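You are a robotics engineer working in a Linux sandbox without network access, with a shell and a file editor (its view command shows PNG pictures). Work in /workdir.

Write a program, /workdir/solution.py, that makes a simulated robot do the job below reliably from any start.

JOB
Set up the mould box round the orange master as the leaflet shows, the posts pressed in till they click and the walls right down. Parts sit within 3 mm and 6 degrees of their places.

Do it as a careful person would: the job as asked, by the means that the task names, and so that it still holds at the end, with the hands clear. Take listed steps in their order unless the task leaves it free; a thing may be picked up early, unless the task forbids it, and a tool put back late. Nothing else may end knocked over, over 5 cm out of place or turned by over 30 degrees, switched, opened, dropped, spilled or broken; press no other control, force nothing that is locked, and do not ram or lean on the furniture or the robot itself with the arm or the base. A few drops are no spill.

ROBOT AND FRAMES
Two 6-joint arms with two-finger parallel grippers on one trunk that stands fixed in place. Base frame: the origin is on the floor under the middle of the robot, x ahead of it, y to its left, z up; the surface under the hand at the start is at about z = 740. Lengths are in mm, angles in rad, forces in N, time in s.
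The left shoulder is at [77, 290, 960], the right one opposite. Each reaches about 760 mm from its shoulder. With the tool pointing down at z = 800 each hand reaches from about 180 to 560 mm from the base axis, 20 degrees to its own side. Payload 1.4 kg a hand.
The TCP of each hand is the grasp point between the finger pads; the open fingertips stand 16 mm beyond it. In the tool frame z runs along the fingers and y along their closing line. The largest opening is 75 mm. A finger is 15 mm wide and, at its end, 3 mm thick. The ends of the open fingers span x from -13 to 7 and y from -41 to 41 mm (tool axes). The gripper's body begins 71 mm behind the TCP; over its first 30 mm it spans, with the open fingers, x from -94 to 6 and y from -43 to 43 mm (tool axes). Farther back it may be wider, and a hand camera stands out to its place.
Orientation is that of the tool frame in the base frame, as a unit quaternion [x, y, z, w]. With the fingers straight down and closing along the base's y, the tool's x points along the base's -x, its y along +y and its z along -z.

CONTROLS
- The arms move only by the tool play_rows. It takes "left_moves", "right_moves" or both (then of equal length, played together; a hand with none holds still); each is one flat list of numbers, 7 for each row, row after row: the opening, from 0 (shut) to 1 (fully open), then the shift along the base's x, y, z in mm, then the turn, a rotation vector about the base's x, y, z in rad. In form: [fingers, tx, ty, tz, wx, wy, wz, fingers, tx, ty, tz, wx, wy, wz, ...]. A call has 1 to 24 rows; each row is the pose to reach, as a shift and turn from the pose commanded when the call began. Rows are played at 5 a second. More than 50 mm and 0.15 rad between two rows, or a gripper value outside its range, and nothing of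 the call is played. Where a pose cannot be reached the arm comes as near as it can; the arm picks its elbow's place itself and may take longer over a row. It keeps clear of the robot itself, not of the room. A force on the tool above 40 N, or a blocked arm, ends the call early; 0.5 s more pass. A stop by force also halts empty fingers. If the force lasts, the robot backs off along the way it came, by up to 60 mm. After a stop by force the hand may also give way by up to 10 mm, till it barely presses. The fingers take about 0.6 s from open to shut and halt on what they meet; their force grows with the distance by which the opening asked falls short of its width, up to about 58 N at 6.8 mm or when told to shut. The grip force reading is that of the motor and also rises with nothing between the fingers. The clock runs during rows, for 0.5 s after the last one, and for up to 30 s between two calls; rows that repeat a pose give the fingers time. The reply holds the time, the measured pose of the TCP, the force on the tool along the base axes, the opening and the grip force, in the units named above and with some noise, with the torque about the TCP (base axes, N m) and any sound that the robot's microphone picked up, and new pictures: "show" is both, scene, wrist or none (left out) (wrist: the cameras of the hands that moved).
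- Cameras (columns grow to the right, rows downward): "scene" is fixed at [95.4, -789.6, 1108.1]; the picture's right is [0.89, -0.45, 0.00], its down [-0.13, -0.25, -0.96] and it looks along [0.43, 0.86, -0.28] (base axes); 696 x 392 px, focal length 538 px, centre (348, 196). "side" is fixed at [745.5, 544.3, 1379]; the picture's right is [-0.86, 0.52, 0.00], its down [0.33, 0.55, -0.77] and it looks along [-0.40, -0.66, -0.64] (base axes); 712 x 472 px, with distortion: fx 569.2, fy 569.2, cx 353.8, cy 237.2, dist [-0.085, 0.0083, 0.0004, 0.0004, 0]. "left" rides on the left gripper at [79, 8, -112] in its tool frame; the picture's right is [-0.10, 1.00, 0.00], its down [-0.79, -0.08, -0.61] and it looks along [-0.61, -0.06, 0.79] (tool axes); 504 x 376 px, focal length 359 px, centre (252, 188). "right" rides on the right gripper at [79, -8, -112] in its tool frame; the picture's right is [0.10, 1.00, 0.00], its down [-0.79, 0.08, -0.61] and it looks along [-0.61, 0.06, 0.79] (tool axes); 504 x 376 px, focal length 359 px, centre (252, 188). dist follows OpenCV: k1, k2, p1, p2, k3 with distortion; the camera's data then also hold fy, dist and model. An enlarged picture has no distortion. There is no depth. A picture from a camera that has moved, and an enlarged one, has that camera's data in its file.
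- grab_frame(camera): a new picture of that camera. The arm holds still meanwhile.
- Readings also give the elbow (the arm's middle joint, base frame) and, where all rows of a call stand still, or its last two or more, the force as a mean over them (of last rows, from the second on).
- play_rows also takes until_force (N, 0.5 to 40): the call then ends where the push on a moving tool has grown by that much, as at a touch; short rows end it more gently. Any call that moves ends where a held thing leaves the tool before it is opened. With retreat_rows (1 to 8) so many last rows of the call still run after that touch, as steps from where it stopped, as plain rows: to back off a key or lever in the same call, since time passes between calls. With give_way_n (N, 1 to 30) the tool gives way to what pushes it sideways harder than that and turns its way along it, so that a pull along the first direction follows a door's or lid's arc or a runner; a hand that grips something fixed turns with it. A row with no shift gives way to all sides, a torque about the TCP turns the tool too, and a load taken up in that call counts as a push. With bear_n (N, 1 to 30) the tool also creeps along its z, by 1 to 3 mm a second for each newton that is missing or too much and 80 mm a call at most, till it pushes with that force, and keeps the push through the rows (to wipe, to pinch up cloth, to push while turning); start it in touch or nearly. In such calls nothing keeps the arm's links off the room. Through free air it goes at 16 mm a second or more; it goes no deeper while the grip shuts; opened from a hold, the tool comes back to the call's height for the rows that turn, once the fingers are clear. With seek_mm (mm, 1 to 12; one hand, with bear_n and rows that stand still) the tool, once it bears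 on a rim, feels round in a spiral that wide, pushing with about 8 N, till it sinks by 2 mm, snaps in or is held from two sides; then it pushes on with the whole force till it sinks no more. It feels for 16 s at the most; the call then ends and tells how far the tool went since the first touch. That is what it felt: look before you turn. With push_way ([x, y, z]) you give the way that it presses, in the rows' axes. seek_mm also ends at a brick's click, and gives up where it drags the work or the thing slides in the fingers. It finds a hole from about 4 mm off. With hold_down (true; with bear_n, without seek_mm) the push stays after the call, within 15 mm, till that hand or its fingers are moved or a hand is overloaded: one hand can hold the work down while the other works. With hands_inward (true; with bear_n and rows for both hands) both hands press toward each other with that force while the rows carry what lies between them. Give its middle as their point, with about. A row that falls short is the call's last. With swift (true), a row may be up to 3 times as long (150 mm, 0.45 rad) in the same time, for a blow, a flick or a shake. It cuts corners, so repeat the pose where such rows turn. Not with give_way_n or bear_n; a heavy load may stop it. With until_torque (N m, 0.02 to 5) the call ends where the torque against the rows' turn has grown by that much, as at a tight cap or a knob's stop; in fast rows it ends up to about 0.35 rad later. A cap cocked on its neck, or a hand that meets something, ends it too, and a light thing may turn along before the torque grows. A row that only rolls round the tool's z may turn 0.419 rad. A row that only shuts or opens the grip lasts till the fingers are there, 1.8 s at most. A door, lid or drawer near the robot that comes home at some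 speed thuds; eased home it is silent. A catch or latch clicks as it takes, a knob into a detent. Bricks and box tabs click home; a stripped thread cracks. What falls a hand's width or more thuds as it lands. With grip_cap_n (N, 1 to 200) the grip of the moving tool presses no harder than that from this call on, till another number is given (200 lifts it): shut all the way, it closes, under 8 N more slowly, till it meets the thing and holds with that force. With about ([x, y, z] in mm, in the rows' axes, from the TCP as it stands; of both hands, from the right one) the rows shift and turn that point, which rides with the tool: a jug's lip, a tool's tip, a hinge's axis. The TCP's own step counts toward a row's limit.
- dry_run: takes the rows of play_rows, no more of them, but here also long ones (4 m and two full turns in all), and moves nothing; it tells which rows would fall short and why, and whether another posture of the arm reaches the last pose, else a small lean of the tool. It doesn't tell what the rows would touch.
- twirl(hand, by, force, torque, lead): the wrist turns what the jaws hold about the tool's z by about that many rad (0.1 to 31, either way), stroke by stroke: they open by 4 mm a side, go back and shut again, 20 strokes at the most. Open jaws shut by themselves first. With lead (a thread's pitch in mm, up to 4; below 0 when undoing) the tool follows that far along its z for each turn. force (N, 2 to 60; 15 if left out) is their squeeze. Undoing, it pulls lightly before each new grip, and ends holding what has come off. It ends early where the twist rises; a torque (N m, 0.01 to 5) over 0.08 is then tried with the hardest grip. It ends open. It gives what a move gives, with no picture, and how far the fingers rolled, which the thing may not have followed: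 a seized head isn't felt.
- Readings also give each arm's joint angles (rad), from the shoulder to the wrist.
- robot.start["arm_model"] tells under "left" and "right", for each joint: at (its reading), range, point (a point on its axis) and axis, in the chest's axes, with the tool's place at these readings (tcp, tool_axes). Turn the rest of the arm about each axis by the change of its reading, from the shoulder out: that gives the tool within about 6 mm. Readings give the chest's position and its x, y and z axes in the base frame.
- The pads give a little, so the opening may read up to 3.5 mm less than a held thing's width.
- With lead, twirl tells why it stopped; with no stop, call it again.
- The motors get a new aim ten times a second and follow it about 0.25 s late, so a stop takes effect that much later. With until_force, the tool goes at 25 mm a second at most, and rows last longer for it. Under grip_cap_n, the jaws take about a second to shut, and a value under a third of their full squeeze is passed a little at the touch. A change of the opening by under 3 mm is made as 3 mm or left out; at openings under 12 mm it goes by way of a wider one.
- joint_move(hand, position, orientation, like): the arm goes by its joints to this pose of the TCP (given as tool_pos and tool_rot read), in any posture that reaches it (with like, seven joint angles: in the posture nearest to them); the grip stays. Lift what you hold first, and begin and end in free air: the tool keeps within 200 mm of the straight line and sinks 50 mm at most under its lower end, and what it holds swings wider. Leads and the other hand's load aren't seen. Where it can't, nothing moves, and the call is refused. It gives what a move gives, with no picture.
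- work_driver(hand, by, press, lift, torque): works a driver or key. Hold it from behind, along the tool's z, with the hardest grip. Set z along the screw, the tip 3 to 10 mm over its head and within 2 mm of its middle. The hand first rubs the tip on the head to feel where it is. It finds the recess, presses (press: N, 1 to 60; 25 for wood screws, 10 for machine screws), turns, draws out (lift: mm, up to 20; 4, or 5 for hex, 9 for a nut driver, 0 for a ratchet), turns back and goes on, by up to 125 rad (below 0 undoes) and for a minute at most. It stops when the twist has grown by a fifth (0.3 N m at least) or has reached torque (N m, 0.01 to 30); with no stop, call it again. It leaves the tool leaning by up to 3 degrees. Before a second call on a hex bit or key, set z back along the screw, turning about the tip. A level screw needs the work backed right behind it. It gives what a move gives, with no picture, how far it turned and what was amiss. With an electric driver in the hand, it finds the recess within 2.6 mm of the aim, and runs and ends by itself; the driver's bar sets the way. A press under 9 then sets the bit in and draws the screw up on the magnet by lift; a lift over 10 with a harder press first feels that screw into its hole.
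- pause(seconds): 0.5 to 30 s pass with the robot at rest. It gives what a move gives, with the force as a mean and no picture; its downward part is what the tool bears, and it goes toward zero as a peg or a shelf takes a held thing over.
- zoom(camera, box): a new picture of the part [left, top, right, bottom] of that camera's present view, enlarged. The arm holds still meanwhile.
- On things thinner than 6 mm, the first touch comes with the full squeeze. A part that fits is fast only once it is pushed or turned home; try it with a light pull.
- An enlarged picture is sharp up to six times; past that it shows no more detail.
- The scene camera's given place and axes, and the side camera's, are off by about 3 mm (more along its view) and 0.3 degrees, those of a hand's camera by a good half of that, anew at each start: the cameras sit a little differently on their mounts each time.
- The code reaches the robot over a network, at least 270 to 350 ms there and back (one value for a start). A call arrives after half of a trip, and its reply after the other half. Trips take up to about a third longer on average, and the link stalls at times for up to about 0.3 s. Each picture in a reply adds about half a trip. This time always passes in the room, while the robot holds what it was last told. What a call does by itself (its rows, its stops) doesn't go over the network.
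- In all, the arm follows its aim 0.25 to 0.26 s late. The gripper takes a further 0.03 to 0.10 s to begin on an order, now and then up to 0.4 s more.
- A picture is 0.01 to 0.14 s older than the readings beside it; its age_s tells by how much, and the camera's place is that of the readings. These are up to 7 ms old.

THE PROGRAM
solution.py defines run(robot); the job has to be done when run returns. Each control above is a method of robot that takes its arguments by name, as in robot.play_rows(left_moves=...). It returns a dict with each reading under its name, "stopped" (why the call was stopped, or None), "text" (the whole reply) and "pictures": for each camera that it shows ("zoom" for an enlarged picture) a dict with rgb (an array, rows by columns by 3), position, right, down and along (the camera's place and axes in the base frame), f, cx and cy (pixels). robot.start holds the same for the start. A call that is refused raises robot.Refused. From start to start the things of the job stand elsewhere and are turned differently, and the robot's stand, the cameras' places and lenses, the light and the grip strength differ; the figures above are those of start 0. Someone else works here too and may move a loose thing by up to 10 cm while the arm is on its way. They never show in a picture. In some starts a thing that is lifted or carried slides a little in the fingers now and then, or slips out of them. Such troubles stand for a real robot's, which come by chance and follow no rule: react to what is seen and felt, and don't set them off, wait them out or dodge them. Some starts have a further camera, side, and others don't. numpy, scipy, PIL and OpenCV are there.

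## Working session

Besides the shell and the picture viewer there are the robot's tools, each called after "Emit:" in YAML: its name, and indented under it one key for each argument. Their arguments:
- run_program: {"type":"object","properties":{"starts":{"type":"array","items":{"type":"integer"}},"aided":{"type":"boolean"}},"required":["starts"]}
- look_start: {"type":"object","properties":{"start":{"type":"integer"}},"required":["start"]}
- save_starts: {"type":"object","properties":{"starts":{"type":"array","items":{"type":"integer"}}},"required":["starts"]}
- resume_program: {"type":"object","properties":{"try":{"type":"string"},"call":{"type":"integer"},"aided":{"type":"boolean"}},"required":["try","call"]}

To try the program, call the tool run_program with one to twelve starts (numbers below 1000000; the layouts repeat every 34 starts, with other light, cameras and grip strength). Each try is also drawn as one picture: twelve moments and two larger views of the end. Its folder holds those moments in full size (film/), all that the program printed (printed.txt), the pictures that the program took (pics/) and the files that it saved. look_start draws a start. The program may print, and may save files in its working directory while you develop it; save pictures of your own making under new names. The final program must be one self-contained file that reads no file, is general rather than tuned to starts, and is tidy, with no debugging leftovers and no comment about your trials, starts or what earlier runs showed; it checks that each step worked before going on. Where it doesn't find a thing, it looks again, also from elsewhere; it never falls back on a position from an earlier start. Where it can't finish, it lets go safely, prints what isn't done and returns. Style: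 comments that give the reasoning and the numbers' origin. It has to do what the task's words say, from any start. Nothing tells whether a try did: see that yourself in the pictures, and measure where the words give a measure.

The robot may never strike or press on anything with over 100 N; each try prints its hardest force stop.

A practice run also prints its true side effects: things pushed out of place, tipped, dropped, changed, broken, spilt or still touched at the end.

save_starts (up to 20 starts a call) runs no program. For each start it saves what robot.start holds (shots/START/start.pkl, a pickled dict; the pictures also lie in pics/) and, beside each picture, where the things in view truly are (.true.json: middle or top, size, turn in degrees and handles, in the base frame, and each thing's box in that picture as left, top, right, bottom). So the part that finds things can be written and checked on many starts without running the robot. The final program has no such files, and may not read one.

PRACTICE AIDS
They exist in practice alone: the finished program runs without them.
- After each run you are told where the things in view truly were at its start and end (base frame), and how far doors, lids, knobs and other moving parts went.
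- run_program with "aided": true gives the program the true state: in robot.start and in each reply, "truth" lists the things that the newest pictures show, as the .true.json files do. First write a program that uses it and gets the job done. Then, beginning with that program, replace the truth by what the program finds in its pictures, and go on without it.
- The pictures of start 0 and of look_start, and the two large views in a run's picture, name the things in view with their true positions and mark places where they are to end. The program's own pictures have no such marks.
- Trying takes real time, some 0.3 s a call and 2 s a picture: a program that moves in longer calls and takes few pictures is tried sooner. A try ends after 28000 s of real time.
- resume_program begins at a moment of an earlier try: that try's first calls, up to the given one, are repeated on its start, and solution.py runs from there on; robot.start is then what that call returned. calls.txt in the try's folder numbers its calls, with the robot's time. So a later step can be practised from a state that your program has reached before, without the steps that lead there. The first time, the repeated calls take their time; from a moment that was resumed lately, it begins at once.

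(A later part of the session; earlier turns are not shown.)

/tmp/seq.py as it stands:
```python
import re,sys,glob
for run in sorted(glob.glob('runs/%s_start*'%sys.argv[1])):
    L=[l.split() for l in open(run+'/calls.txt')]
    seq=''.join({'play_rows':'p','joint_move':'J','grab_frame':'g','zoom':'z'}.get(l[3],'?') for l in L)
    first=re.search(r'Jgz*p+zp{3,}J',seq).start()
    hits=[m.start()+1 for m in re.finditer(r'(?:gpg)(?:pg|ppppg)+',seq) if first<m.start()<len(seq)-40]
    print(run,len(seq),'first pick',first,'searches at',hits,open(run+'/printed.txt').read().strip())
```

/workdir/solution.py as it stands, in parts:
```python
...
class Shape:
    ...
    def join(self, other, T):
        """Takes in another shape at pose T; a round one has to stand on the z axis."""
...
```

Emit:
run_program:
  starts: [424,425,426,427,428,429,430,431,432,433,434,435]

```text
start 424: the program ran to its end; ended at 1470 s after 763 calls; force stops 0; side effects: none; picture: runs/044_start424/film.png
truly, at the start (base frame, mm): mould base plate middle [491.0, 58.0, 752.0], turned -114.0 degrees; fluted master model middle [341.0, -16.0, 756.0], turned -70.0 degrees; long white wall middle [389.0, -128.0, 774.0], turned -100.0 degrees; notched blue wall middle [436.0, -136.0, 774.0], turned -100.0 degrees; long white wall middle [483.0, -144.0, 774.0], turned -100.0 degrees; notched blue wall middle [530.0, -152.0, 774.0], turned -100.0 degrees; yellow bridge bar middle [650.0, 39.0, 749.0], turned 69.0 degrees; red pouring funnel middle [577.0, 397.0, 763.0], turned -67.0 degrees; slotted corner post middle [372.0, 302.0, 750.0], turned 41.0 degrees; slotted corner post middle [366.0, 258.0, 750.0], turned 160.0 degrees; slotted corner post middle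 [472.0, 346.0, 750.0], turned -79.0 degrees; slotted corner post middle [478.0, 211.0, 783.0], turned -95.0 degrees; post holder middle [454.0, 239.0, 750.0], turned -95.0 degrees; wall holder middle [459.0, -140.0, 750.0], turned -100.0 degrees; funnel holder middle [566.0, 305.0, 752.0], turned -90.0 degrees; small orange stud middle [441.0, -328.0, 760.0], turned -90.0 degrees
truly, at the end (base frame, mm): mould base plate middle [491.0, 58.0, 752.0], turned -114.0 degrees; fluted master model middle [490.0, 58.0, 772.0], turned 146.0 degrees; long white wall middle [529.0, 40.0, 782.0], turned -114.0 degrees; notched blue wall middle [513.0, 108.0, 782.0], turned -24.0 degrees; long white wall middle [453.0, 75.0, 782.0], turned -114.0 degrees; notched blue wall middle [468.0, 8.0, 782.0], turned 156.0 degrees; yellow bridge bar middle [490.0, 58.0, 805.0], turned 66.0 degrees; red pouring funnel middle [489.0, 59.0, 822.0], turned -106.0 degrees; slotted corner post middle [475.0, 125.0, 780.0], turned 66.0 degrees; slotted corner post middle [430.0, 25.0, 780.0], turned 156.0 degrees; slotted corner post middle [506.0, -10.0, 780.0], turned 65.0 degrees; slotted corner post middle [552.0, 91.0, 780.0], turned -115.0 degrees; small orange stud middle [441.0, -412.0, 760.0], turned -90.0 degrees; large teal stud middle [441.0, -370.0, 760.0], turned -90.0 degrees; small orange stud middle [441.0, -328.0, 760.0], turned -90.0 degrees; large teal stud middle [483.0, -412.0, 760.0], turned -90.0 degrees
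The mould box is set up.

start 425: the program ran to its end; ended at 1446 s after 749 calls; force stops 0; side effects: none; picture: runs/044_start425/film.png
truly, at the start (base frame, mm): mould base plate middle [506.0, 110.0, 752.0], turned 180.0 degrees; fluted master model middle [608.0, 243.0, 756.0], turned 160.0 degrees; long white wall middle [391.0, -45.0, 774.0], turned -110.0 degrees; notched blue wall middle [436.0, -62.0, 774.0], turned -110.0 degrees; long white wall middle [481.0, -79.0, 774.0], turned -110.0 degrees; notched blue wall middle [526.0, -95.0, 774.0], turned -110.0 degrees; yellow bridge bar middle [662.0, 43.0, 749.0], turned 82.0 degrees; red pouring funnel middle [687.0, 462.0, 763.0], turned 97.0 degrees; slotted corner post middle [417.0, 337.0, 750.0], turned 17.0 degrees; slotted corner post middle [385.0, 268.0, 750.0], turned 66.0 degrees; slotted corner post middle [495.0, 389.0, 750.0], turned 87.0 degrees; slotted corner post middle [528.0, 264.0, 783.0], turned -90.0 degrees; small orange stud middle [491.0, -362.0, 760.0], turned -90.0 degrees; large teal stud middle [491.0, -320.0, 760.0], turned -90.0 degrees; small orange stud middle [491.0, -278.0, 760.0], turned -90.0 degrees; large teal stud middle [533.0, -362.0, 760.0], turned -90.0 degrees
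truly, at the end (base frame, mm): mould base plate middle [506.0, 110.0, 752.0], turned 180.0 degrees; fluted master model middle [506.0, 110.0, 772.0], turned 160.0 degrees; long white wall middle [506.0, 152.0, 782.0], turned 0.0 degrees; notched blue wall middle [451.0, 110.0, 782.0], turned -90.0 degrees; long white wall middle [505.0, 68.0, 782.0], turned 180.0 degrees; notched blue wall middle [561.0, 110.0, 782.0], turned -90.0 degrees; yellow bridge bar middle [505.0, 111.0, 805.0], turned 179.0 degrees; red pouring funnel middle [504.0, 111.0, 822.0], turned 81.0 degrees; slotted corner post middle [451.0, 69.0, 780.0], turned 179.0 degrees; slotted corner post middle [561.0, 152.0, 780.0], turned 179.0 degrees; slotted corner post middle [451.0, 153.0, 780.0], turned 89.0 degrees; slotted corner post middle [561.0, 68.0, 780.0], turned -90.0 degrees; small orange stud middle [491.0, -362.0, 760.0], turned -90.0 degrees; large teal stud middle [491.0, -320.0, 760.0], turned -90.0 degrees; large teal stud middle [533.0, -362.0, 760.0], turned -90.0 degrees; small orange stud middle [491.0, -278.0, 760.0], turned -90.0 degrees
The mould box is set up.

start 426: the program ran to its end; ended at 1348 s after 727 calls; force stops 0; side effects: none; picture: runs/044_start426/film.png
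truly, at the start (base frame, mm): mould base plate middle [349.0, 4.0, 752.0], turned 3.0 degrees; fluted master model middle [436.0, 304.0, 756.0], turned 47.0 degrees; long white wall middle [467.0, -166.0, 774.0], turned -118.0 degrees; notched blue wall middle [510.0, -188.0, 774.0], turned -118.0 degrees; long white wall middle [552.0, -211.0, 774.0], turned -118.0 degrees; notched blue wall middle [595.0, -233.0, 774.0], turned -118.0 degrees; yellow bridge bar middle [581.0, 62.0, 749.0], turned -2.0 degrees; red pouring funnel middle [612.0, 137.0, 763.0], turned -86.0 degrees; slotted corner post middle [329.0, 183.0, 750.0], turned -162.0 degrees; slotted corner post middle [358.0, 118.0, 750.0], turned -13.0 degrees; slotted corner post middle [478.0, 216.0, 783.0], turned -90.0 degrees; slotted corner post middle [478.0, 164.0, 783.0], turned -90.0 degrees; post holder middle [452.0, 190.0, 750.0], turned -90.0 degrees; funnel holder middle [566.0, 255.0, 752.0], turned -90.0 degrees; wall holder middle [531.0, -199.0, 750.0], turned -118.0 degrees; small orange stud middle [441.0, -378.0, 760.0], turned -90.0 degrees
truly, at the end (base frame, mm): mould base plate middle [349.0, 4.0, 752.0], turned 3.0 degrees; fluted master model middle [349.0, 5.0, 772.0], turned 50.0 degrees; long white wall middle [352.0, -38.0, 782.0], turned -177.0 degrees; notched blue wall middle [294.0, 2.0, 782.0], turned -87.0 degrees; long white wall middle [347.0, 46.0, 782.0], turned -177.0 degrees; notched blue wall middle [404.0, 7.0, 782.0], turned -87.0 degrees; yellow bridge bar middle [349.0, 5.0, 805.0], turned 3.0 degrees; red pouring funnel middle [348.0, 5.0, 822.0], turned -159.0 degrees; slotted corner post middle [402.0, 49.0, 780.0], turned -177.0 degrees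; slotted corner post middle [407.0, -35.0, 780.0], turned -177.0 degrees; slotted corner post middle [297.0, -41.0, 780.0], turned 3.0 degrees; slotted corner post middle [292.0, 43.0, 780.0], turned -87.0 degrees; large teal stud middle [441.0, -420.0, 760.0], turned -90.0 degrees; small orange stud middle [441.0, -462.0, 760.0], turned -90.0 degrees; small orange stud middle [441.0, -378.0, 760.0], turned -90.0 degrees; stud holder middle [462.0, -420.0, 749.0], turned -90.0 degrees
The mould box is set up.

start 427: the program ran to its end; ended at 1189 s after 663 calls; force stops 0; side effects: none; picture: runs/044_start427/film.png
truly, at the start (base frame, mm): mould base plate middle [369.0, -19.0, 752.0], turned 11.0 degrees; fluted master model middle [665.0, 190.0, 756.0], turned 57.0 degrees; long white wall middle [325.0, -269.0, 774.0], turned -62.0 degrees; notched blue wall middle [367.0, -246.0, 774.0], turned -62.0 degrees; long white wall middle [409.0, -223.0, 774.0], turned -62.0 degrees; notched blue wall middle [452.0, -200.0, 774.0], turned -62.0 degrees; yellow bridge bar middle [586.0, -103.0, 749.0], turned 98.0 degrees; red pouring funnel middle [647.0, 14.0, 763.0], turned -103.0 degrees; slotted corner post middle [348.0, 130.0, 750.0], turned -167.0 degrees; slotted corner post middle [437.0, 155.0, 783.0], turned -91.0 degrees; slotted corner post middle [490.0, 206.0, 783.0], turned -91.0 degrees; slotted corner post middle [489.0, 154.0, 783.0], turned -91.0 degrees; wall holder middle [388.0, -235.0, 750.0], turned -62.0 degrees; teal t-shirt middle [371.0, 689.0, 766.0], its own corners (two of the hem, then the upper outer ends) [[389.0, 681.0, 741.0], [355.0, 740.0, 741.0], [333.0, 776.0, 745.0], [437.0, 616.0, 741.0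]], the middle of its top edge [371.0, 804.0, 741.0], 24% lying open; small orange stud middle [441.0, -428.0, 760.0], turned -90.0 degrees; small orange stud middle [483.0, -428.0, 760.0], turned -90.0 degrees
truly, at the end (base frame, mm): mould base plate middle [369.0, -19.0, 752.0], turned 11.0 degrees; fluted master model middle [369.0, -19.0, 772.0], turned 37.0 degrees; long white wall middle [361.0, 22.0, 782.0], turned 11.0 degrees; notched blue wall middle [423.0, -8.0, 782.0], turned 100.0 degrees; long white wall middle [376.0, -60.0, 782.0], turned 11.0 degrees; notched blue wall middle [315.0, -28.0, 782.0], turned 101.0 degrees; yellow bridge bar middle [368.0, -18.0, 805.0], turned -169.0 degrees; red pouring funnel middle [368.0, -18.0, 822.0], turned -48.0 degrees; slotted corner post middle [323.0, -70.0, 780.0], turned 100.0 degrees; slotted corner post middle [415.0, 33.0, 780.0], turned -79.0 degrees; slotted corner post middle [307.0, 12.0, 780.0], turned 11.0 degrees; slotted corner post middle [431.0, -50.0, 780.0], turned -169.0 degrees; small orange stud middle [441.0, -428.0, 760.0], turned -90.0 degrees; large teal stud middle [441.0, -470.0, 760.0], turned -90.0 degrees; small orange stud middle [441.0, -512.0, 760.0], turned -90.0 degrees; stud holder middle [462.0, -470.0, 749.0], turned -90.0 degrees
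The mould box is set up.

start 428: the program ran to its end; ended at 1315 s after 714 calls; force stops 0; side effects: none; picture: runs/044_start428/film.png
truly, at the start (base frame, mm): mould base plate middle [469.0, 10.0, 752.0], turned -90.0 degrees; fluted master model middle [603.0, 3.0, 756.0], turned -88.0 degrees; long white wall middle [461.0, -223.0, 774.0], turned -86.0 degrees; notched blue wall middle [509.0, -219.0, 774.0], turned -86.0 degrees; long white wall middle [556.0, -216.0, 774.0], turned -86.0 degrees; notched blue wall middle [604.0, -213.0, 774.0], turned -86.0 degrees; yellow bridge bar middle [292.0, 18.0, 749.0], turned 21.0 degrees; red pouring funnel middle [455.0, 291.0, 763.0], turned 89.0 degrees; slotted corner post middle [351.0, 264.0, 750.0], turned 177.0 degrees; slotted corner post middle [333.0, 188.0, 750.0], turned 161.0 degrees; slotted corner post middle [480.0, 210.0, 783.0], turned -82.0 degrees; slotted corner post middle [487.0, 159.0, 783.0], turned -82.0 degrees; post holder middle [458.0, 181.0, 750.0], turned -82.0 degrees; small orange stud middle [441.0, -462.0, 760.0], turned -90.0 degrees; large teal stud middle [441.0, -420.0, 760.0], turned -90.0 degrees; small orange stud middle [441.0, -378.0, 760.0], turned -90.0 degrees
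truly, at the end (base frame, mm): mould base plate middle [469.0, 10.0, 752.0], turned -90.0 degrees; fluted master model middle [469.0, 10.0, 772.0], turned -134.0 degrees; long white wall middle [511.0, 10.0, 782.0], turned -90.0 degrees; notched blue wall middle [469.0, 65.0, 782.0], turned 180.0 degrees; long white wall middle [427.0, 10.0, 782.0], turned -90.0 degrees; notched blue wall middle [469.0, -45.0, 782.0], turned -180.0 degrees; yellow bridge bar middle [468.0, 11.0, 805.0], turned 90.0 degrees; red pouring funnel middle [468.0, 10.0, 822.0], turned 29.0 degrees; slotted corner post middle [427.0, 65.0, 780.0], turned 180.0 degrees; slotted corner post middle [427.0, -45.0, 780.0], turned 180.0 degrees; slotted corner post middle [511.0, 65.0, 780.0], turned -180.0 degrees; slotted corner post middle [511.0, -45.0, 780.0], turned -91.0 degrees; small orange stud middle [441.0, -462.0, 760.0], turned -90.0 degrees; large teal stud middle [441.0, -420.0, 760.0], turned -90.0 degrees; small orange stud middle [441.0, -378.0, 760.0], turned -90.0 degrees; stud holder middle [462.0, -420.0, 749.0], turned -90.0 degrees
The mould box is set up.

start 429: the program ran to its end; ended at 1433 s after 766 calls; force stops 0; side effects: none; picture: runs/044_start429/film.png
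truly, at the start (base frame, mm): mould base plate middle [392.0, 46.0, 752.0], turned -23.0 degrees; fluted master model middle [586.0, 53.0, 756.0], turned 145.0 degrees; long white wall middle [371.0, -195.0, 774.0], turned -65.0 degrees; notched blue wall middle [415.0, -174.0, 774.0], turned -65.0 degrees; long white wall middle [458.0, -154.0, 774.0], turned -65.0 degrees; notched blue wall middle [502.0, -133.0, 774.0], turned -65.0 degrees; yellow bridge bar middle [648.0, 217.0, 749.0], turned 75.0 degrees; red pouring funnel middle [289.0, 198.0, 763.0], turned 142.0 degrees; slotted corner post middle [393.0, 355.0, 750.0], turned 139.0 degrees; slotted corner post middle [432.0, 207.0, 783.0], turned -86.0 degrees; slotted corner post middle [449.0, 318.0, 750.0], turned -1.0 degrees; slotted corner post middle [484.0, 211.0, 783.0], turned -86.0 degrees; wall holder middle [437.0, -164.0, 750.0], turned -65.0 degrees; post holder middle [456.0, 235.0, 750.0], turned -86.0 degrees; small orange stud middle [441.0, -328.0, 760.0], turned -90.0 degrees; small orange stud middle [483.0, -328.0, 760.0], turned -90.0 degrees
truly, at the end (base frame, mm): mould base plate middle [392.0, 46.0, 752.0], turned -23.0 degrees; fluted master model middle [392.0, 47.0, 772.0], turned 152.0 degrees; long white wall middle [408.0, 85.0, 782.0], turned -23.0 degrees; notched blue wall middle [443.0, 25.0, 782.0], turned 67.0 degrees; long white wall middle [375.0, 8.0, 782.0], turned -23.0 degrees; notched blue wall middle [342.0, 68.0, 782.0], turned 67.0 degrees; yellow bridge bar middle [391.0, 47.0, 805.0], turned -23.0 degrees; red pouring funnel middle [391.0, 47.0, 822.0], turned 103.0 degrees; slotted corner post middle [358.0, 107.0, 780.0], turned 67.0 degrees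; slotted corner post middle [426.0, -14.0, 780.0], turned 67.0 degrees; slotted corner post middle [325.0, 29.0, 780.0], turned 67.0 degrees; slotted corner post middle [459.0, 63.0, 780.0], turned -113.0 degrees; small orange stud middle [441.0, -412.0, 760.0], turned -90.0 degrees; large teal stud middle [441.0, -370.0, 760.0], turned -90.0 degrees; small orange stud middle [441.0, -328.0, 760.0], turned -90.0 degrees; large teal stud middle [483.0, -412.0, 760.0], turned -90.0 degrees
The mould box is set up.

start 430: the program ran to its end; ended at 1323 s after 697 calls; force stops 0; side effects: none; picture: runs/044_start430/film.png
truly, at the start (base frame, mm): mould base plate middle [479.0, 19.0, 752.0], turned -104.0 degrees; fluted master model middle [624.0, -27.0, 756.0], turned -173.0 degrees; long white wall middle [468.0, -157.0, 774.0], turned -101.0 degrees; notched blue wall middle [515.0, -166.0, 774.0], turned -101.0 degrees; long white wall middle [562.0, -175.0, 774.0], turned -101.0 degrees; notched blue wall middle [609.0, -185.0, 774.0], turned -101.0 degrees; yellow bridge bar middle [643.0, 134.0, 749.0], turned 85.0 degrees; red pouring funnel middle [263.0, 165.0, 763.0], turned -13.0 degrees; slotted corner post middle [360.0, 263.0, 750.0], turned 101.0 degrees; slotted corner post middle [349.0, 95.0, 750.0], turned -113.0 degrees; slotted corner post middle [484.0, 258.0, 783.0], turned -84.0 degrees; slotted corner post middle [489.0, 207.0, 783.0], turned -84.0 degrees; small orange stud middle [441.0, -462.0, 760.0], turned -90.0 degrees; large teal stud middle [441.0, -420.0, 760.0], turned -90.0 degrees; small orange stud middle [441.0, -378.0, 760.0], turned -90.0 degrees; post holder middle [461.0, 230.0, 750.0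], turned -84.0 degrees
truly, at the end (base frame, mm): mould base plate middle [479.0, 19.0, 752.0], turned -104.0 degrees; fluted master model middle [478.0, 19.0, 772.0], turned 172.0 degrees; long white wall middle [438.0, 30.0, 782.0], turned -105.0 degrees; notched blue wall middle [464.0, -34.0, 782.0], turned 166.0 degrees; long white wall middle [519.0, 9.0, 782.0], turned -104.0 degrees; notched blue wall middle [492.0, 72.0, 782.0], turned 166.0 degrees; yellow bridge bar middle [478.0, 20.0, 805.0], turned 76.0 degrees; red pouring funnel middle [477.0, 20.0, 822.0], turned 32.0 degrees; slotted corner post middle [452.0, 83.0, 780.0], turned 165.0 degrees; slotted corner post middle [424.0, -24.0, 780.0], turned 165.0 degrees; slotted corner post middle [506.0, -45.0, 780.0], turned -104.0 degrees; slotted corner post middle [533.0, 62.0, 780.0], turned -104.0 degrees; large teal stud middle [441.0, -420.0, 760.0], turned -90.0 degrees; small orange stud middle [441.0, -462.0, 760.0], turned -90.0 degrees; small orange stud middle [441.0, -378.0, 760.0], turned -90.0 degrees; stud holder middle [462.0, -420.0, 749.0], turned -90.0 degrees
The mould box is set up.

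start 431: the program ran to its end; ended at 1377 s after 735 calls; force stops 0; side effects: none; picture: runs/044_start431/film.png
truly, at the start (base frame, mm): mould base plate middle [362.0, 40.0, 752.0], turned -172.0 degrees; fluted master model middle [620.0, 157.0, 756.0], turned -21.0 degrees; long white wall middle [440.0, -192.0, 774.0], turned -97.0 degrees; notched blue wall middle [488.0, -198.0, 774.0], turned -97.0 degrees; long white wall middle [536.0, -203.0, 774.0], turned -97.0 degrees; notched blue wall middle [583.0, -209.0, 774.0], turned -97.0 degrees; yellow bridge bar middle [548.0, -33.0, 749.0], turned -115.0 degrees; red pouring funnel middle [640.0, -1.0, 763.0], turned -170.0 degrees; slotted corner post middle [340.0, 207.0, 750.0], turned -54.0 degrees; slotted corner post middle [426.0, 164.0, 783.0], turned -90.0 degrees; slotted corner post middle [453.0, 307.0, 750.0], turned -39.0 degrees; slotted corner post middle [478.0, 164.0, 783.0], turned -90.0 degrees; post holder middle [452.0, 190.0, 750.0], turned -90.0 degrees; small orange stud middle [441.0, -462.0, 760.0], turned -90.0 degrees; large teal stud middle [441.0, -420.0, 760.0], turned -90.0 degrees; small orange stud middle [441.0, -378.0, 760.0], turned -90.0 degrees
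truly, at the end (base frame, mm): mould base plate middle [362.0, 40.0, 752.0], turned -172.0 degrees; fluted master model middle [362.0, 40.0, 772.0], turned 2.0 degrees; long white wall middle [367.0, -2.0, 782.0], turned -172.0 degrees; notched blue wall middle [307.0, 33.0, 782.0], turned -82.0 degrees; long white wall middle [356.0, 81.0, 782.0], turned -172.0 degrees; notched blue wall middle [416.0, 48.0, 782.0], turned -82.0 degrees; yellow bridge bar middle [361.0, 41.0, 805.0], turned -172.0 degrees; red pouring funnel middle [361.0, 41.0, 822.0], turned -101.0 degrees; slotted corner post middle [313.0, -9.0, 780.0], turned -82.0 degrees; slotted corner post middle [302.0, 74.0, 780.0], turned -172.0 degrees; slotted corner post middle [411.0, 89.0, 780.0], turned 98.0 degrees; slotted corner post middle [422.0, 6.0, 780.0], turned -172.0 degrees; small orange stud middle [441.0, -462.0, 760.0], turned -90.0 degrees; large teal stud middle [441.0, -420.0, 760.0], turned -90.0 degrees; small orange stud middle [441.0, -378.0, 760.0], turned -90.0 degrees; stud holder middle [462.0, -420.0, 749.0], turned -90.0 degrees
The mould box is set up.

start 432: the program ran to its end; ended at 1265 s after 697 calls; force stops 0; side effects: none; picture: runs/044_start432/film.png
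truly, at the start (base frame, mm): mould base plate middle [407.0, -43.0, 752.0], turned 36.0 degrees; fluted master model middle [375.0, 266.0, 756.0], turned -91.0 degrees; long white wall middle [345.0, -229.0, 774.0], turned -97.0 degrees; notched blue wall middle [392.0, -234.0, 774.0], turned -97.0 degrees; long white wall middle [440.0, -240.0, 774.0], turned -97.0 degrees; notched blue wall middle [488.0, -245.0, 774.0], turned -97.0 degrees; yellow bridge bar middle [603.0, 70.0, 749.0], turned -61.0 degrees; red pouring funnel middle [338.0, 155.0, 763.0], turned 76.0 degrees; slotted corner post middle [348.0, 214.0, 750.0], turned -179.0 degrees; slotted corner post middle [355.0, 90.0, 750.0], turned -150.0 degrees; slotted corner post middle [493.0, 172.0, 783.0], turned -89.0 degrees; slotted corner post middle [494.0, 120.0, 783.0], turned -89.0 degrees; wall holder middle [416.0, -237.0, 750.0], turned -97.0 degrees; post holder middle [468.0, 146.0, 750.0], turned -89.0 degrees; funnel holder middle [566.0, 205.0, 752.0], turned -90.0 degrees; stud holder middle [462.0, -470.0, 749.0], turned -90.0 degrees
truly, at the end (base frame, mm): mould base plate middle [407.0, -43.0, 752.0], turned 36.0 degrees; fluted master model middle [407.0, -43.0, 772.0], turned -55.0 degrees; long white wall middle [382.0, -9.0, 782.0], turned -144.0 degrees; notched blue wall middle [362.0, -75.0, 782.0], turned -54.0 degrees; long white wall middle [431.0, -77.0, 782.0], turned -144.0 degrees; notched blue wall middle [451.0, -11.0, 782.0], turned -54.0 degrees; yellow bridge bar middle [406.0, -42.0, 805.0], turned 36.0 degrees; red pouring funnel middle [406.0, -43.0, 822.0], turned 66.0 degrees; slotted corner post middle [387.0, -109.0, 780.0], turned -144.0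 degrees; slotted corner post middle [338.0, -41.0, 780.0], turned 126.0 degrees; slotted corner post middle [476.0, -45.0, 780.0], turned -144.0 degrees; slotted corner post middle [427.0, 23.0, 780.0], turned -55.0 degrees; small orange stud middle [441.0, -428.0, 760.0], turned -90.0 degrees; large teal stud middle [441.0, -470.0, 760.0], turned -90.0 degrees; small orange stud middle [441.0, -512.0, 760.0], turned -90.0 degrees; stud holder middle [462.0, -470.0, 749.0], turned -90.0 degrees
The mould box is set up.

start 433: the program ran to its end; ended at 1279 s after 713 calls; force stops 0; side effects: none; picture: runs/044_start433/film.png
truly, at the start (base frame, mm): mould base plate middle [387.0, -17.0, 752.0], turned -174.0 degrees; fluted master model middle [670.0, 95.0, 756.0], turned 173.0 degrees; long white wall middle [336.0, -197.0, 774.0], turned -96.0 degrees; notched blue wall middle [384.0, -202.0, 774.0], turned -96.0 degrees; long white wall middle [431.0, -207.0, 774.0], turned -96.0 degrees; notched blue wall middle [479.0, -211.0, 774.0], turned -96.0 degrees; yellow bridge bar middle [593.0, -52.0, 749.0], turned 50.0 degrees; red pouring funnel middle [522.0, 357.0, 763.0], turned 139.0 degrees; slotted corner post middle [372.0, 197.0, 783.0], turned -120.0 degrees; slotted corner post middle [302.0, 175.0, 750.0], turned -83.0 degrees; slotted corner post middle [417.0, 171.0, 783.0], turned -120.0 degrees; slotted corner post middle [392.0, 126.0, 783.0], turned -120.0 degrees; post holder middle [382.0, 161.0, 750.0], turned -120.0 degrees; wall holder middle [407.0, -204.0, 750.0], turned -96.0 degrees; small orange stud middle [441.0, -378.0, 760.0], turned -90.0 degrees; small orange stud middle [483.0, -378.0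, 760.0], turned -90.0 degrees
truly, at the end (base frame, mm): mould base plate middle [387.0, -17.0, 752.0], turned -174.0 degrees; fluted master model middle [386.0, -17.0, 772.0], turned 149.0 degrees; long white wall middle [382.0, 24.0, 782.0], turned -174.0 degrees; notched blue wall middle [332.0, -22.0, 782.0], turned -84.0 degrees; long white wall middle [390.0, -59.0, 782.0], turned -174.0 degrees; notched blue wall middle [441.0, -11.0, 782.0], turned -84.0 degrees; yellow bridge bar middle [386.0, -16.0, 805.0], turned 6.0 degrees; red pouring funnel middle [386.0, -15.0, 822.0], turned 25.0 degrees; slotted corner post middle [437.0, 30.0, 780.0], turned 96.0 degrees; slotted corner post middle [336.0, -65.0, 780.0], turned 96.0 degrees; slotted corner post middle [328.0, 19.0, 780.0], turned -174.0 degrees; slotted corner post middle [446.0, -53.0, 780.0], turned -84.0 degrees; large teal stud middle [441.0, -420.0, 760.0], turned -90.0 degrees; small orange stud middle [441.0, -462.0, 760.0], turned -90.0 degrees; small orange stud middle [441.0, -378.0, 760.0], turned -90.0 degrees; stud holder middle [462.0, -420.0, 749.0], turned -90.0 degrees
The mould box is set up.

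start 434: the program ran to its end; ended at 1547 s after 807 calls; force stops 0; side effects: none; picture: runs/044_start434/film.png
truly, at the start (base frame, mm): mould base plate middle [377.0, -11.0, 752.0], turned -177.0 degrees; fluted master model middle [513.0, 381.0, 756.0], turned -101.0 degrees; long white wall middle [427.0, -176.0, 774.0], turned -92.0 degrees; notched blue wall middle [475.0, -177.0, 774.0], turned -92.0 degrees; long white wall middle [523.0, -179.0, 774.0], turned -92.0 degrees; notched blue wall middle [571.0, -181.0, 774.0], turned -92.0 degrees; yellow bridge bar middle [550.0, 53.0, 749.0], turned 104.0 degrees; red pouring funnel middle [643.0, 83.0, 763.0], turned -118.0 degrees; slotted corner post middle [349.0, 255.0, 750.0], turned 81.0 degrees; slotted corner post middle [326.0, 96.0, 750.0], turned -51.0 degrees; slotted corner post middle [464.0, 298.0, 750.0], turned 158.0 degrees; slotted corner post middle [462.0, 200.0, 783.0], turned -96.0 degrees; small orange stud middle [441.0, -462.0, 760.0], turned -90.0 degrees; large teal stud middle [441.0, -420.0, 760.0], turned -90.0 degrees; small orange stud middle [441.0, -378.0, 760.0], turned -90.0 degrees; post holder middle [439.0, 228.0, 750.0], turned -96.0 degrees
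truly, at the end (base frame, mm): mould base plate middle [377.0, -11.0, 752.0], turned -177.0 degrees; fluted master model middle [377.0, -10.0, 772.0], turned -98.0 degrees; long white wall middle [378.0, -53.0, 782.0], turned -177.0 degrees; notched blue wall middle [322.0, -13.0, 782.0], turned -87.0 degrees; long white wall middle [375.0, 31.0, 782.0], turned -178.0 degrees; notched blue wall middle [431.0, -7.0, 782.0], turned -87.0 degrees; yellow bridge bar middle [376.0, -9.0, 805.0], turned -177.0 degrees; red pouring funnel middle [376.0, -9.0, 822.0], turned -102.0 degrees; slotted corner post middle [430.0, 34.0, 780.0], turned -177.0 degrees; slotted corner post middle [320.0, 29.0, 780.0], turned -87.0 degrees; slotted corner post middle [324.0, -55.0, 780.0], turned -87.0 degrees; slotted corner post middle [434.0, -50.0, 780.0], turned -177.0 degrees; small orange stud middle [441.0, -462.0, 760.0], turned -90.0 degrees; large teal stud middle [441.0, -420.0, 760.0], turned -90.0 degrees; small orange stud middle [441.0, -378.0, 760.0], turned -90.0 degrees; stud holder middle [462.0, -420.0, 749.0], turned -90.0 degrees
The mould box is set up.

start 435: the program ran to its end; ended at 1392 s after 743 calls; force stops 0; side effects: none; picture: runs/044_start435/film.png
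truly, at the start (base frame, mm): mould base plate middle [464.0, -45.0, 752.0], turned -41.0 degrees; fluted master model middle [692.0, 201.0, 756.0], turned 145.0 degrees; long white wall middle [425.0, -247.0, 774.0], turned -111.0 degrees; notched blue wall middle [470.0, -264.0, 774.0], turned -111.0 degrees; long white wall middle [515.0, -281.0, 774.0], turned -111.0 degrees; notched blue wall middle [560.0, -298.0, 774.0], turned -111.0 degrees; yellow bridge bar middle [653.0, -139.0, 749.0], turned -73.0 degrees; red pouring funnel middle [633.0, 41.0, 763.0], turned -9.0 degrees; slotted corner post middle [402.0, 169.0, 750.0], turned 53.0 degrees; slotted corner post middle [415.0, 99.0, 750.0], turned 146.0 degrees; slotted corner post middle [524.0, 254.0, 750.0], turned 17.0 degrees; slotted corner post middle [528.0, 114.0, 783.0], turned -90.0 degrees; wall holder middle [493.0, -273.0, 750.0], turned -111.0 degrees; small orange stud middle [491.0, -428.0, 760.0], turned -90.0 degrees; teal t-shirt middle [421.0, 689.0, 766.0], its own corners (two of the hem, then the upper outer ends) [[439.0, 681.0, 741.0], [405.0, 740.0, 741.0], [383.0, 776.0, 745.0], [487.0, 616.0, 741.0]], the middle of its top edge [421.0, 804.0, 741.0], 24% lying open; small orange stud middle [533.0, -428.0, 760.0], turned -90.0 degrees
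truly, at the end (base frame, mm): mould base plate middle [464.0, -45.0, 752.0], turned -41.0 degrees; fluted master model middle [464.0, -45.0, 772.0], turned 164.0 degrees; long white wall middle [491.0, -13.0, 782.0], turned -41.0 degrees; notched blue wall middle [422.0, -9.0, 782.0], turned -131.0 degrees; long white wall middle [436.0, -77.0, 782.0], turned 139.0 degrees; notched blue wall middle [505.0, -81.0, 782.0], turned -131.0 degrees; yellow bridge bar middle [463.0, -45.0, 805.0], turned 139.0 degrees; red pouring funnel middle [463.0, -45.0, 822.0], turned -20.0 degrees; slotted corner post middle [478.0, -113.0, 780.0], turned -132.0 degrees; slotted corner post middle [395.0, -41.0, 780.0], turned 139.0 degrees; slotted corner post middle [450.0, 23.0, 780.0], turned -131.0 degrees; slotted corner post middle [533.0, -50.0, 780.0], turned -132.0 degrees; small orange stud middle [491.0, -428.0, 760.0], turned -90.0 degrees; large teal stud middle [491.0, -470.0, 760.0], turned -90.0 degrees; small orange stud middle [491.0, -512.0, 760.0], turned -90.0 degrees; stud holder middle [512.0, -470.0, 749.0], turned -90.0 degrees
The mould box is set up.
```

```bash
cd /workdir; python3 /tmp/seq.py 042; python3 /tmp/seq.py 043; python3 /tmp/seq.py 044; ls runs/042_start409 | head; head -30 runs/042_start409/calls.txt; cat /tmp/mm.py
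```

```text
runs/042_start400 813 first pick 241 searches at [290] The mould box is set up.
runs/042_start401 749 first pick 240 searches at [] The mould box is set up.
runs/042_start402 775 first pick 300 searches at [] The mould box is set up.
runs/042_start403 736 first pick 232 searches at [] The mould box is set up.
runs/042_start404 724 first pick 187 searches at [587] The mould box is set up.
runs/042_start405 647 first pick 231 searches at [] The mould box is set up.
runs/042_start406 615 first pick 175 searches at [] The mould box is set up.
runs/042_start407 737 first pick 267 searches at [] The mould box is set up.
runs/042_start408 756 first pick 282 searches at [] The mould box is set up.
runs/042_start409 942 first pick 238 searches at [337, 394, 429, 513] The mould box is set up.
runs/042_start410 675 first pick 212 searches at [] The mould box is set up.
runs/042_start411 695 first pick 193 searches at [590] The mould box is set up.
runs/043_start412 704 first pick 237 searches at [] The mould box is set up.
runs/043_start413 692 first pick 231 searches at [247] The mould box is set up.
runs/043_start414 698 first pick 272 searches at [] The mould box is set up.
runs/043_start415 799 first pick 302 searches at [] The mould box is set up.
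runs/043_start416 790 first pick 243 searches at [303] The mould box is set up.
runs/043_start417 705 first pick 253 searches at [] The mould box is set up.
runs/043_start418 705 first pick 220 searches at [] The mould box is set up.
runs/043_start419 751 first pick 210 searches at [371] The mould box is set up.
runs/043_start420 674 first pick 191 searches at [] The mould box is set up.
runs/043_start421 749 first pick 200 searches at [] The mould box is set up.
runs/043_start422 733 first pick 230 searches at [344] The mould box is set up.
runs/043_start423 729 first pick 246 searches at [] The mould box is set up.
runs/044_start424 763 first pick 261 searches at [] The mould box is set up.
runs/044_start425 749 first pick 211 searches at [] The mould box is set up.
runs/044_start426 727 first pick 224 searches at [] The mould box is set up.
runs/044_start427 663 first pick 215 searches at [] The mould box is set up.
runs/044_start428 714 first pick 225 searches at [] The mould box is set up.
runs/044_start429 766 first pick 277 searches at [] The mould box is set up.
runs/044_start430 697 first pick 219 searches at [] The mould box is set up.
runs/044_start431 735 first pick 241 searches at [] The mould box is set up.
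runs/044_start432 697 first pick 232 searches at [] The mould box is set up.
runs/044_start433 713 first pick 275 searches at [] The mould box is set up.
runs/044_start434 807 first pick 200 searches at [746] The mould box is set up.
runs/044_start435 743 first pick 236 searches at [] The mould box is set up.
calls.txt
film
film.png
pics
printed.txt
solution.py
1 1.8 s play_rows
2 2.9 s joint_move
3 6.1 s play_rows
4 8.0 s play_rows
5 9.1 s joint_move
6 13.1 s play_rows
7 13.5 s grab_frame
8 16.6 s play_rows
9 16.9 s grab_frame
10 20.6 s play_rows
11 21.0 s grab_frame
12 25.3 s play_rows
13 25.7 s grab_frame
14 30.5 s play_rows
15 30.8 s grab_frame
16 36.1 s play_rows
17 36.4 s grab_frame
18 43.0 s play_rows
19 45.1 s play_rows
20 45.4 s grab_frame
21 50.1 s play_rows
22 50.4 s grab_frame
23 55.3 s play_rows
24 59.4 s play_rows
25 59.7 s grab_frame
26 63.6 s play_rows
27 64.0 s grab_frame
28 68.9 s play_rows
29 69.2 s grab_frame
30 74.1 s play_rows
import glob,os,re,sys
from PIL import Image, ImageDraw
def mont(run,lo,hi,out,n=12,zoom=False):
    L=[l.split() for l in open(run+'/calls.txt')]
    calls=[(int(l[0]),l[3]) for l in L if l[3] in('grab_frame','zoom')]
    fs=sorted([f for f in glob.glob(run+'/pics/*.png') if not os.path.basename(f).startswith('000_')],key=lambda f:int(os.path.basename(f).split('_')[0]))
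    assert len(calls)==len(fs),(len(calls),len(fs))
    sel=[(c,f) for (c,k),f in zip(calls,fs) if lo<=c<=hi and (zoom or k=='grab_frame')][:n]
    W,H=378,282
    im=Image.new('RGB',(W*4,H*((len(sel)+3)//4)))
    for i,(c,f) in enumerate(sel):
        p=Image.open(f).convert('RGB').resize((W,H)); ImageDraw.Draw(p).text((4,4),'call %d %s'%(c,os.path.basename(f)),fill=(255,0,0)); im.paste(p,(W*(i%4),H*(i//4)))
    im.save(out)
if __name__=='__main__':
    mont(sys.argv[1],int(sys.argv[2]),int(sys.argv[3]),sys.argv[4],int(sys.argv[5]) if len(sys.argv)>5 else 12,len(sys.argv)>6)
```

```bash
cd /workdir; python3 /tmp/mm.py runs/042_start409 300 560 /tmp/m409.png 32; python3 - <<'E'
import sys
sys.path.insert(0,'/tmp')
from mm import mont
from PIL import Image
import glob
for run,c in [('042_start400',290),('042_start404',587),('042_start411',590),('043_start413',247),('043_start416',303),('043_start419',371),('043_start422',344),('044_start434',746),('042_start409',337),('042_start409',394),('042_start409',429),('042_start409',513)]:
    L=[l.split() for l in open('runs/'+run+'/calls.txt')]
    seq=''.join({'play_rows':'p','joint_move':'J','grab_frame':'g','zoom':'z'}.get(l[3],'?') for l in L)
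    print(run,c,seq[c-45:c-1],'|',seq[c-1:c+45])
E
grep -n "def \|print(" solution.py | sed -n 1,260p
```

```text
042_start400 290 zpppppJpgzpgzppgzpppppppppJgzzzpzpppppppJgpp | gpgppppgpgpgpgpgpJzpzppppJpgzpgzpppppgzppgzppp
042_start404 587 ppJpgzpgzpgzpppgzppgzppppgzppJgzpzppppppppJp | gpgpgpgpgpJzpzpppppJpgzpgzpppppgzpppgzppgzpppp
042_start411 590 JgzpzppppJpgzpgzpppgzppgzppppgzppJgzzpzppppJ | gpgpgppppgpgpgpgpgpJzpzppppJppgzpgzppppgzppgzp
043_start413 247 gzpgzpgzppgpgzpgpgpJppgpgpgppJgzpzppppppppJp | gpgpgpgpgpJzpzppppJpgzpgzppgzpppppppJppJgzpzpp
043_start416 303 gzppgzppgzppppppppppJgzzzpzppppJppgzpppppJpp | gpgpgpgpgpJzpzppppppgppppppppJgzzzpzppppppJppg
043_start419 371 ppppppJpgzpgzpgzppgzppppgzpppJgpzppgpppppppJ | gpgpgppppgpgpgpgpgpJzpzppppgpppppppppJgzzpzppp
043_start422 344 zppppJpgzpgzpgzppgzpppppppppJgzzpzppppppppJp | gpgpgpgpgppJzpzpppppJpgzpgzpgzppgzppppgzppJgpz
044_start434 746 gzppppgzpppJgzpzppppJppgzpgzppgzpgzppppgzppp | gpgpgppppgpgpgppppgpgpgpgpgpgpgpgpgpgpgpgpgpgp
042_start409 337 ppgzppppgzppJgpzppppJpgzpgzppgzppgzppppppppJ | gpgpgppppgpgzzzzzzzpgzpgzpgzzzzpgzpgzzzzzzzzzz
042_start409 394 zzzzzzpgzpgzpgzzzzpgzpgzzzzzzzzzzzzzpgzpgzzp | gpgpgpgzzzzzzzzpgpgppgzzzzzzzzpgzzpgpgpgzzzzzz
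042_start409 429 zpgzpgzzpgpgpgpgzzzzzzzzpgpgppgzzzzzzzzpgzzp | gpgpgzzzzzzzzzpgzpgzzzzzzzzzzpgzzzzzzzzzzzzzpg
042_start409 513 zzzzpgzzpgzpgzzzzzzzzzzpgzzzzzzppgzpgppgpgpp | gpgpgpgpJgzzzpzpppppgpppppppJgzzzpzpppppJpgzpg
33:def pose(R=None, p=(0, 0, 0)):
41:def inv(T):
46:def rot(v):
50:def rotvec(R):
54:def rot_z(a):
58:def apply(T, pts):
62:def shifted(T, d):
66:def unit(v):
71:def turn_between(a, b):
76:def wrap(a, period=2 * np.pi):
80:def gap(A, B):
85:def nudged(T, shift, turn):
89:def between(A, B, s):
107:    def __init__(self, start, side, gains=np.zeros(6)):
116:    def errors(self, q):
119:    def set_offsets(self, offsets):
124:    def chain(self, q):
132:        def pitched(a):
154:    def forward(self, q):
157:    def jacobian(self, q, point):
162:    def inverse(self, T):
196:def box_corners(x, y, z):
200:def ring(radius, z, n=20):
205:def rectangle(hx, hy, z, at=(0, 0)):
212:    def __init__(self):
216:    def solid(self, corners):
222:    def add(self, points, tangents, weight):
227:    def line(self, a, b, step, trim=0.0, weight=1.0):
234:    def loop(self, corners, step, trim=0.0, weight=1.0):
238:    def circle(self, radius, z, n, weight=1.0):
242:    def flank(self, r0, z0, r1, z1, n, weight=1.0):
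246:    def join(self, other, T):
255:    def edges(self, eye):
268:    def hides(self, eye, points, grow):
280:    def distance(self, points):
290:    def __init__(self, picture):
304:    def smooth(self, sigma):
311:    def tints(self):
321:    def clear(self):
332:    def edge_map(self, blur):
350:    def move(self, correction):
354:    def pixels(self, points):
358:    def project(self, points):
361:    def inside(self, pixels, border=0):
365:def sample(image, pixels):
374:def visible_edges(view, shape, T, covers=()):
392:def outline(view, T, points, tangents):
401:def edge_candidates(view, pixels, normals, reach, sigma):
424:def soft_match(offsets, strengths, predicted, width):
431:def twist_rows(view, local, normals, pivot):
438:def shown(view, shape, T, covers):
445:def doubt(pivot, spread, axes=np.eye(3)):
451:def fit_together(sights, doubts, reach):
460:    def corrections():
496:def fit(seen, shape, T, spread, reach, axes=np.eye(3)):
503:def best_fit(seen, shape, T, others, spread, reach, axes=np.eye(3)):
505:    def merit(found):
513:def sweep(view, shape, poses, shifts, covers=(), most=4):
531:def lattice(x, y, z):
545:def add_sockets(shape, places, z):
551:def slab(hx, hy, top):
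560:def plate_shape():
568:def post_holder_shape():
574:def funnel_holder_shape():
580:def post_shape():
601:def wall_shape(half, notch):
617:def notch_shape():
627:def bridge_shape():
647:def funnel_shape():
662:def master_shape():
672:def hold(tip, tilt, lean=0.0, skew=0.0):
681:def all_round(R, at, width, beyond, tilts=(*range(-165, -29, 15), *range(75, 181, 15)), cost=3):
693:    def __init__(self, name, shape, colour, turns, rests, grips=(), entry=0, inside=0):
711:    def resting(self, R, height):
715:    def falls(self):
724:    def skin(self, rest):
737:def post_grips():
748:def wall_grips(half):
762:def bridge_grips():
778:def cup_grips(width, heights):
784:def master_grips():
789:def funnel_grips():
815:    def __init__(self, kind, T, merit=1.0):
823:    def middle(self):
827:    def lying(self):
830:    def distance(self, points):
837:def hand_solids(width):
851:def hand_shape(width, whole=False):
860:def hand_points(width):
873:def finger_edges():
899:def colour_map(view, colour):
908:def pixels_at(view, points, spots):
918:def lookup(image, u, v):
922:def coloured(view, kind, points, spots):
928:def colour_share(view, colour, size):
936:def templates(kind, sunk):
949:def edge_scores(view, kind, rest, spots, blur):
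966:def matches(view, kind, rests, centre, radius, slack, most):
996:def search(view, kind, centre, radius, slack, most=6, rests=None):
1003:def apart(places, scores, most):
1012:def end_for_end(kind, T):
1019:def notch_shown(seen, T):
1029:def triangulate(seen, kind, T, reach):
1055:def locate(seen, kind, centre):
1060:    def best(count):
1083:def clearance(tools, width, things):
1105:def tool_costs(arm, tools, width, things, rise, sight=None, spare=0.03):
1138:def grip_costs(arm, kind, poses, things, rise, wanted=None, sight=None):
1165:    def __init__(self, cost, arm, thing, hold_index, tool, opening, goal=None, place=None):
1174:def pick_costs(arm, kind, poses, things, wanted=None):
1185:def landmarks(plate):
1190:def put_costs(arm, kind, poses, things, wanted, plate=None):
1197:def end_costs(arm, kind, things, plate, places):
1202:def free_spots(things, size, bare):
1210:def direct_moves(arms, things, part, plate, places):
1222:def stopovers(arms, things, kind, plate, places, bare):
1235:def detour(arms, things, part, plate, places, bare):
1251:def cheapest_move(arms, things, parts, plate, places, bare):
1264:def pick_up(arms, things, parts, plate, places):
1279:def first_of_two(arms, things, parts, plate, places):
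1281:    def total(move):
1289:def next_move(arms, things, parts, plate, places, bare):
1312:    def __init__(self, cost, arm, thing, tool, way):
1316:def presses(arm, part):
1330:def pulls(arms, things, part):
1334:    def room(way):
1354:def backed(tools, by=70.0):
1359:def spacing(arm, q, other, other_q):
1365:def takeovers(kind, in_hand, width, order):
1379:def mid_air_costs(arm, tools):
1387:def offers(giver, in_hand, width, taker, kind, worth):
1412:def handy(giver, taker, kind, holds, costs, ends):
1422:def meeting(giver, taker, things, plate, places):
1465:    def __init__(self, robot, side):
1482:    def read(self, reply):
1488:    def tool(self):
1492:    def part(self):
1495:    def play(self, aims):
1525:    def let_go(self):
1530:    def take_aim(self):
1544:    def leaning(self, point, force):
1553:    def follow(self, path, step=40.0, lean=0.0):
1572:    def line(self, start, end):
1576:    def straight(self, goal, step=20.0, lean=0.0):
1579:    def rise(self, height, step=20.0):
1582:    def lowest(self, tools):
1589:    def lifted(self, q, height):
1597:    def above(self, tool, height):
1601:    def clear_of(self, height, step=12.0):
1605:    def travel(self, goal, height):
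1615:    def nudge(self, errors):
1632:    def settle(self, errors, tries):
1640:    def sunk(self, q, point, depth):
1645:    def sink(self, point, depth):
1651:    def relax(self):
1655:    def grip(self, opening):
1659:    def aimed(self, target, azimuth, slant, distance, roll=0.0):
1665:    def facing(self, height, target, distance, turn=0.0, slant=0.0, roll=0.0):
1677:    def body(self, q):
1684:    def sees(self, tools, points):
1691:    def view(self, picture):
1701:    def picture(self):
1704:    def zoom(self, points, most=4.0):
1715:    def find_mount(self, view):
1733:def like_turn(kind, T, near):
1740:def farthest(kind, A, B):
1745:def levelled(kind, T):
1754:def rested(thing, slabs):
1763:def borne(kind, T, things):
1777:    def __init__(self, robot):
1783:    def partner(self, arm):
1786:    def others(self, *some):
1789:    def of_kind(self, kind):
1792:    def built(self):
1795:    def height(self):
1800:    def park(self, arm):
1806:    def travel(self, arm, goal):
1812:    def post_watcher(self, arm, shape, T, tools, target):
1837:    def turn_to(self, arm, target, *how):
1848:    def nearer_arm(self, point):
1852:    def covers(self, view, *but):
1860:    def set_plate(self, T):
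1867:    def spot_plate(self, view, centre, radius):
1874:    def calibrate(self):
1907:    def agree(self, sightings):
1909:        def seen():
1912:        def plate(x):
1915:        def misses(x):
1930:    def assembly(self, *but):
1938:    def see_plate(self, view, reach, *but):
1950:    def find_plate(self):
1965:    def examine(self, arm, kind, starts, but=()):
1980:    def taken(self, kind, T, but=()):
1987:    def missing(self, kind):
1990:    def free_places(self, kind):
1994:    def sighted(self, arm, view, kind, centre, radius, but=()):
2005:    def confirm(self, arm, kind, T, but=()):
2017:    def survey(self, looks, kinds, holders):
2039:    def bare(self, spot, radius):
2043:    def find_holder(self, kind, candidates):
2057:    def find_all(self):
2087:    def look_round(self, arms, target):
2102:    def lodge(self, thing, clicked=False):
2115:    def screened(self, view, kind):
2120:    def identify(self, arm, kind, middle):
2134:    def seek(self, kind, looks):
2150:    def find_strays(self):
2163:def between_pads(change):
2172:    def __init__(self, robot):
2179:    def slides(self, arm, seen, aside):
2185:    def see_held(self, arm, views, loose=True):
2199:    def measure(self, arm, thing, reach=4, loose=True):
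2243:    def offset(self, arm, place, q=None):
2248:    def tool_at(self, arm, place, height):
2254:    def face(self, arm, tool, points, share):
2262:    def come_down(self, arm, goal):
2271:    def land(self, arm, goal):
2273:        def errors(q):
2281:    def spy(self, arm, thing, reach=22):
2296:    def close_on(self, move, sure=False):
2313:    def approach(self, move):
2325:    def grasp(self, move):
2333:    def draw(self, pull):
2353:    def pass_on(self, giver, tool, move):
2384:    def turn_costs(self, arm, goal, on_plate):
2391:    def best_turn(self, arm, goal, on_plate, begun=None):
2400:    def lower(self, arm, place, height, force):
2405:    def line_up(self, arm, place):
2411:        def errors(q):
2428:    def watch(self, arm, place):
2436:    def enter(self, arm, place, aside):
2453:    def seat(self, arm, place):
2474:    def release(self, arm, opening):
2481:    def lay_down(self, arm, goal):
2492:    def leave(self, arm, place, opening):
2506:    def build_in(self, arm, place):
2529:    def todo(self):
2533:    def plan(self, kind):
2553:    def make(self, move):
2578:    def carry_on(self, arm):
2597:    def recover(self, trouble):
2608:    def check(self):
2622:    def work(self):
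2645:    def put_away(self, arm):
2658:    def withdraw(self):
2671:def run(robot):
2676:        print("Stopped: %s." % trouble)
2680:    print("Not built in: %s." % ", ".join(left) if left else "The mould box is set up.")
```

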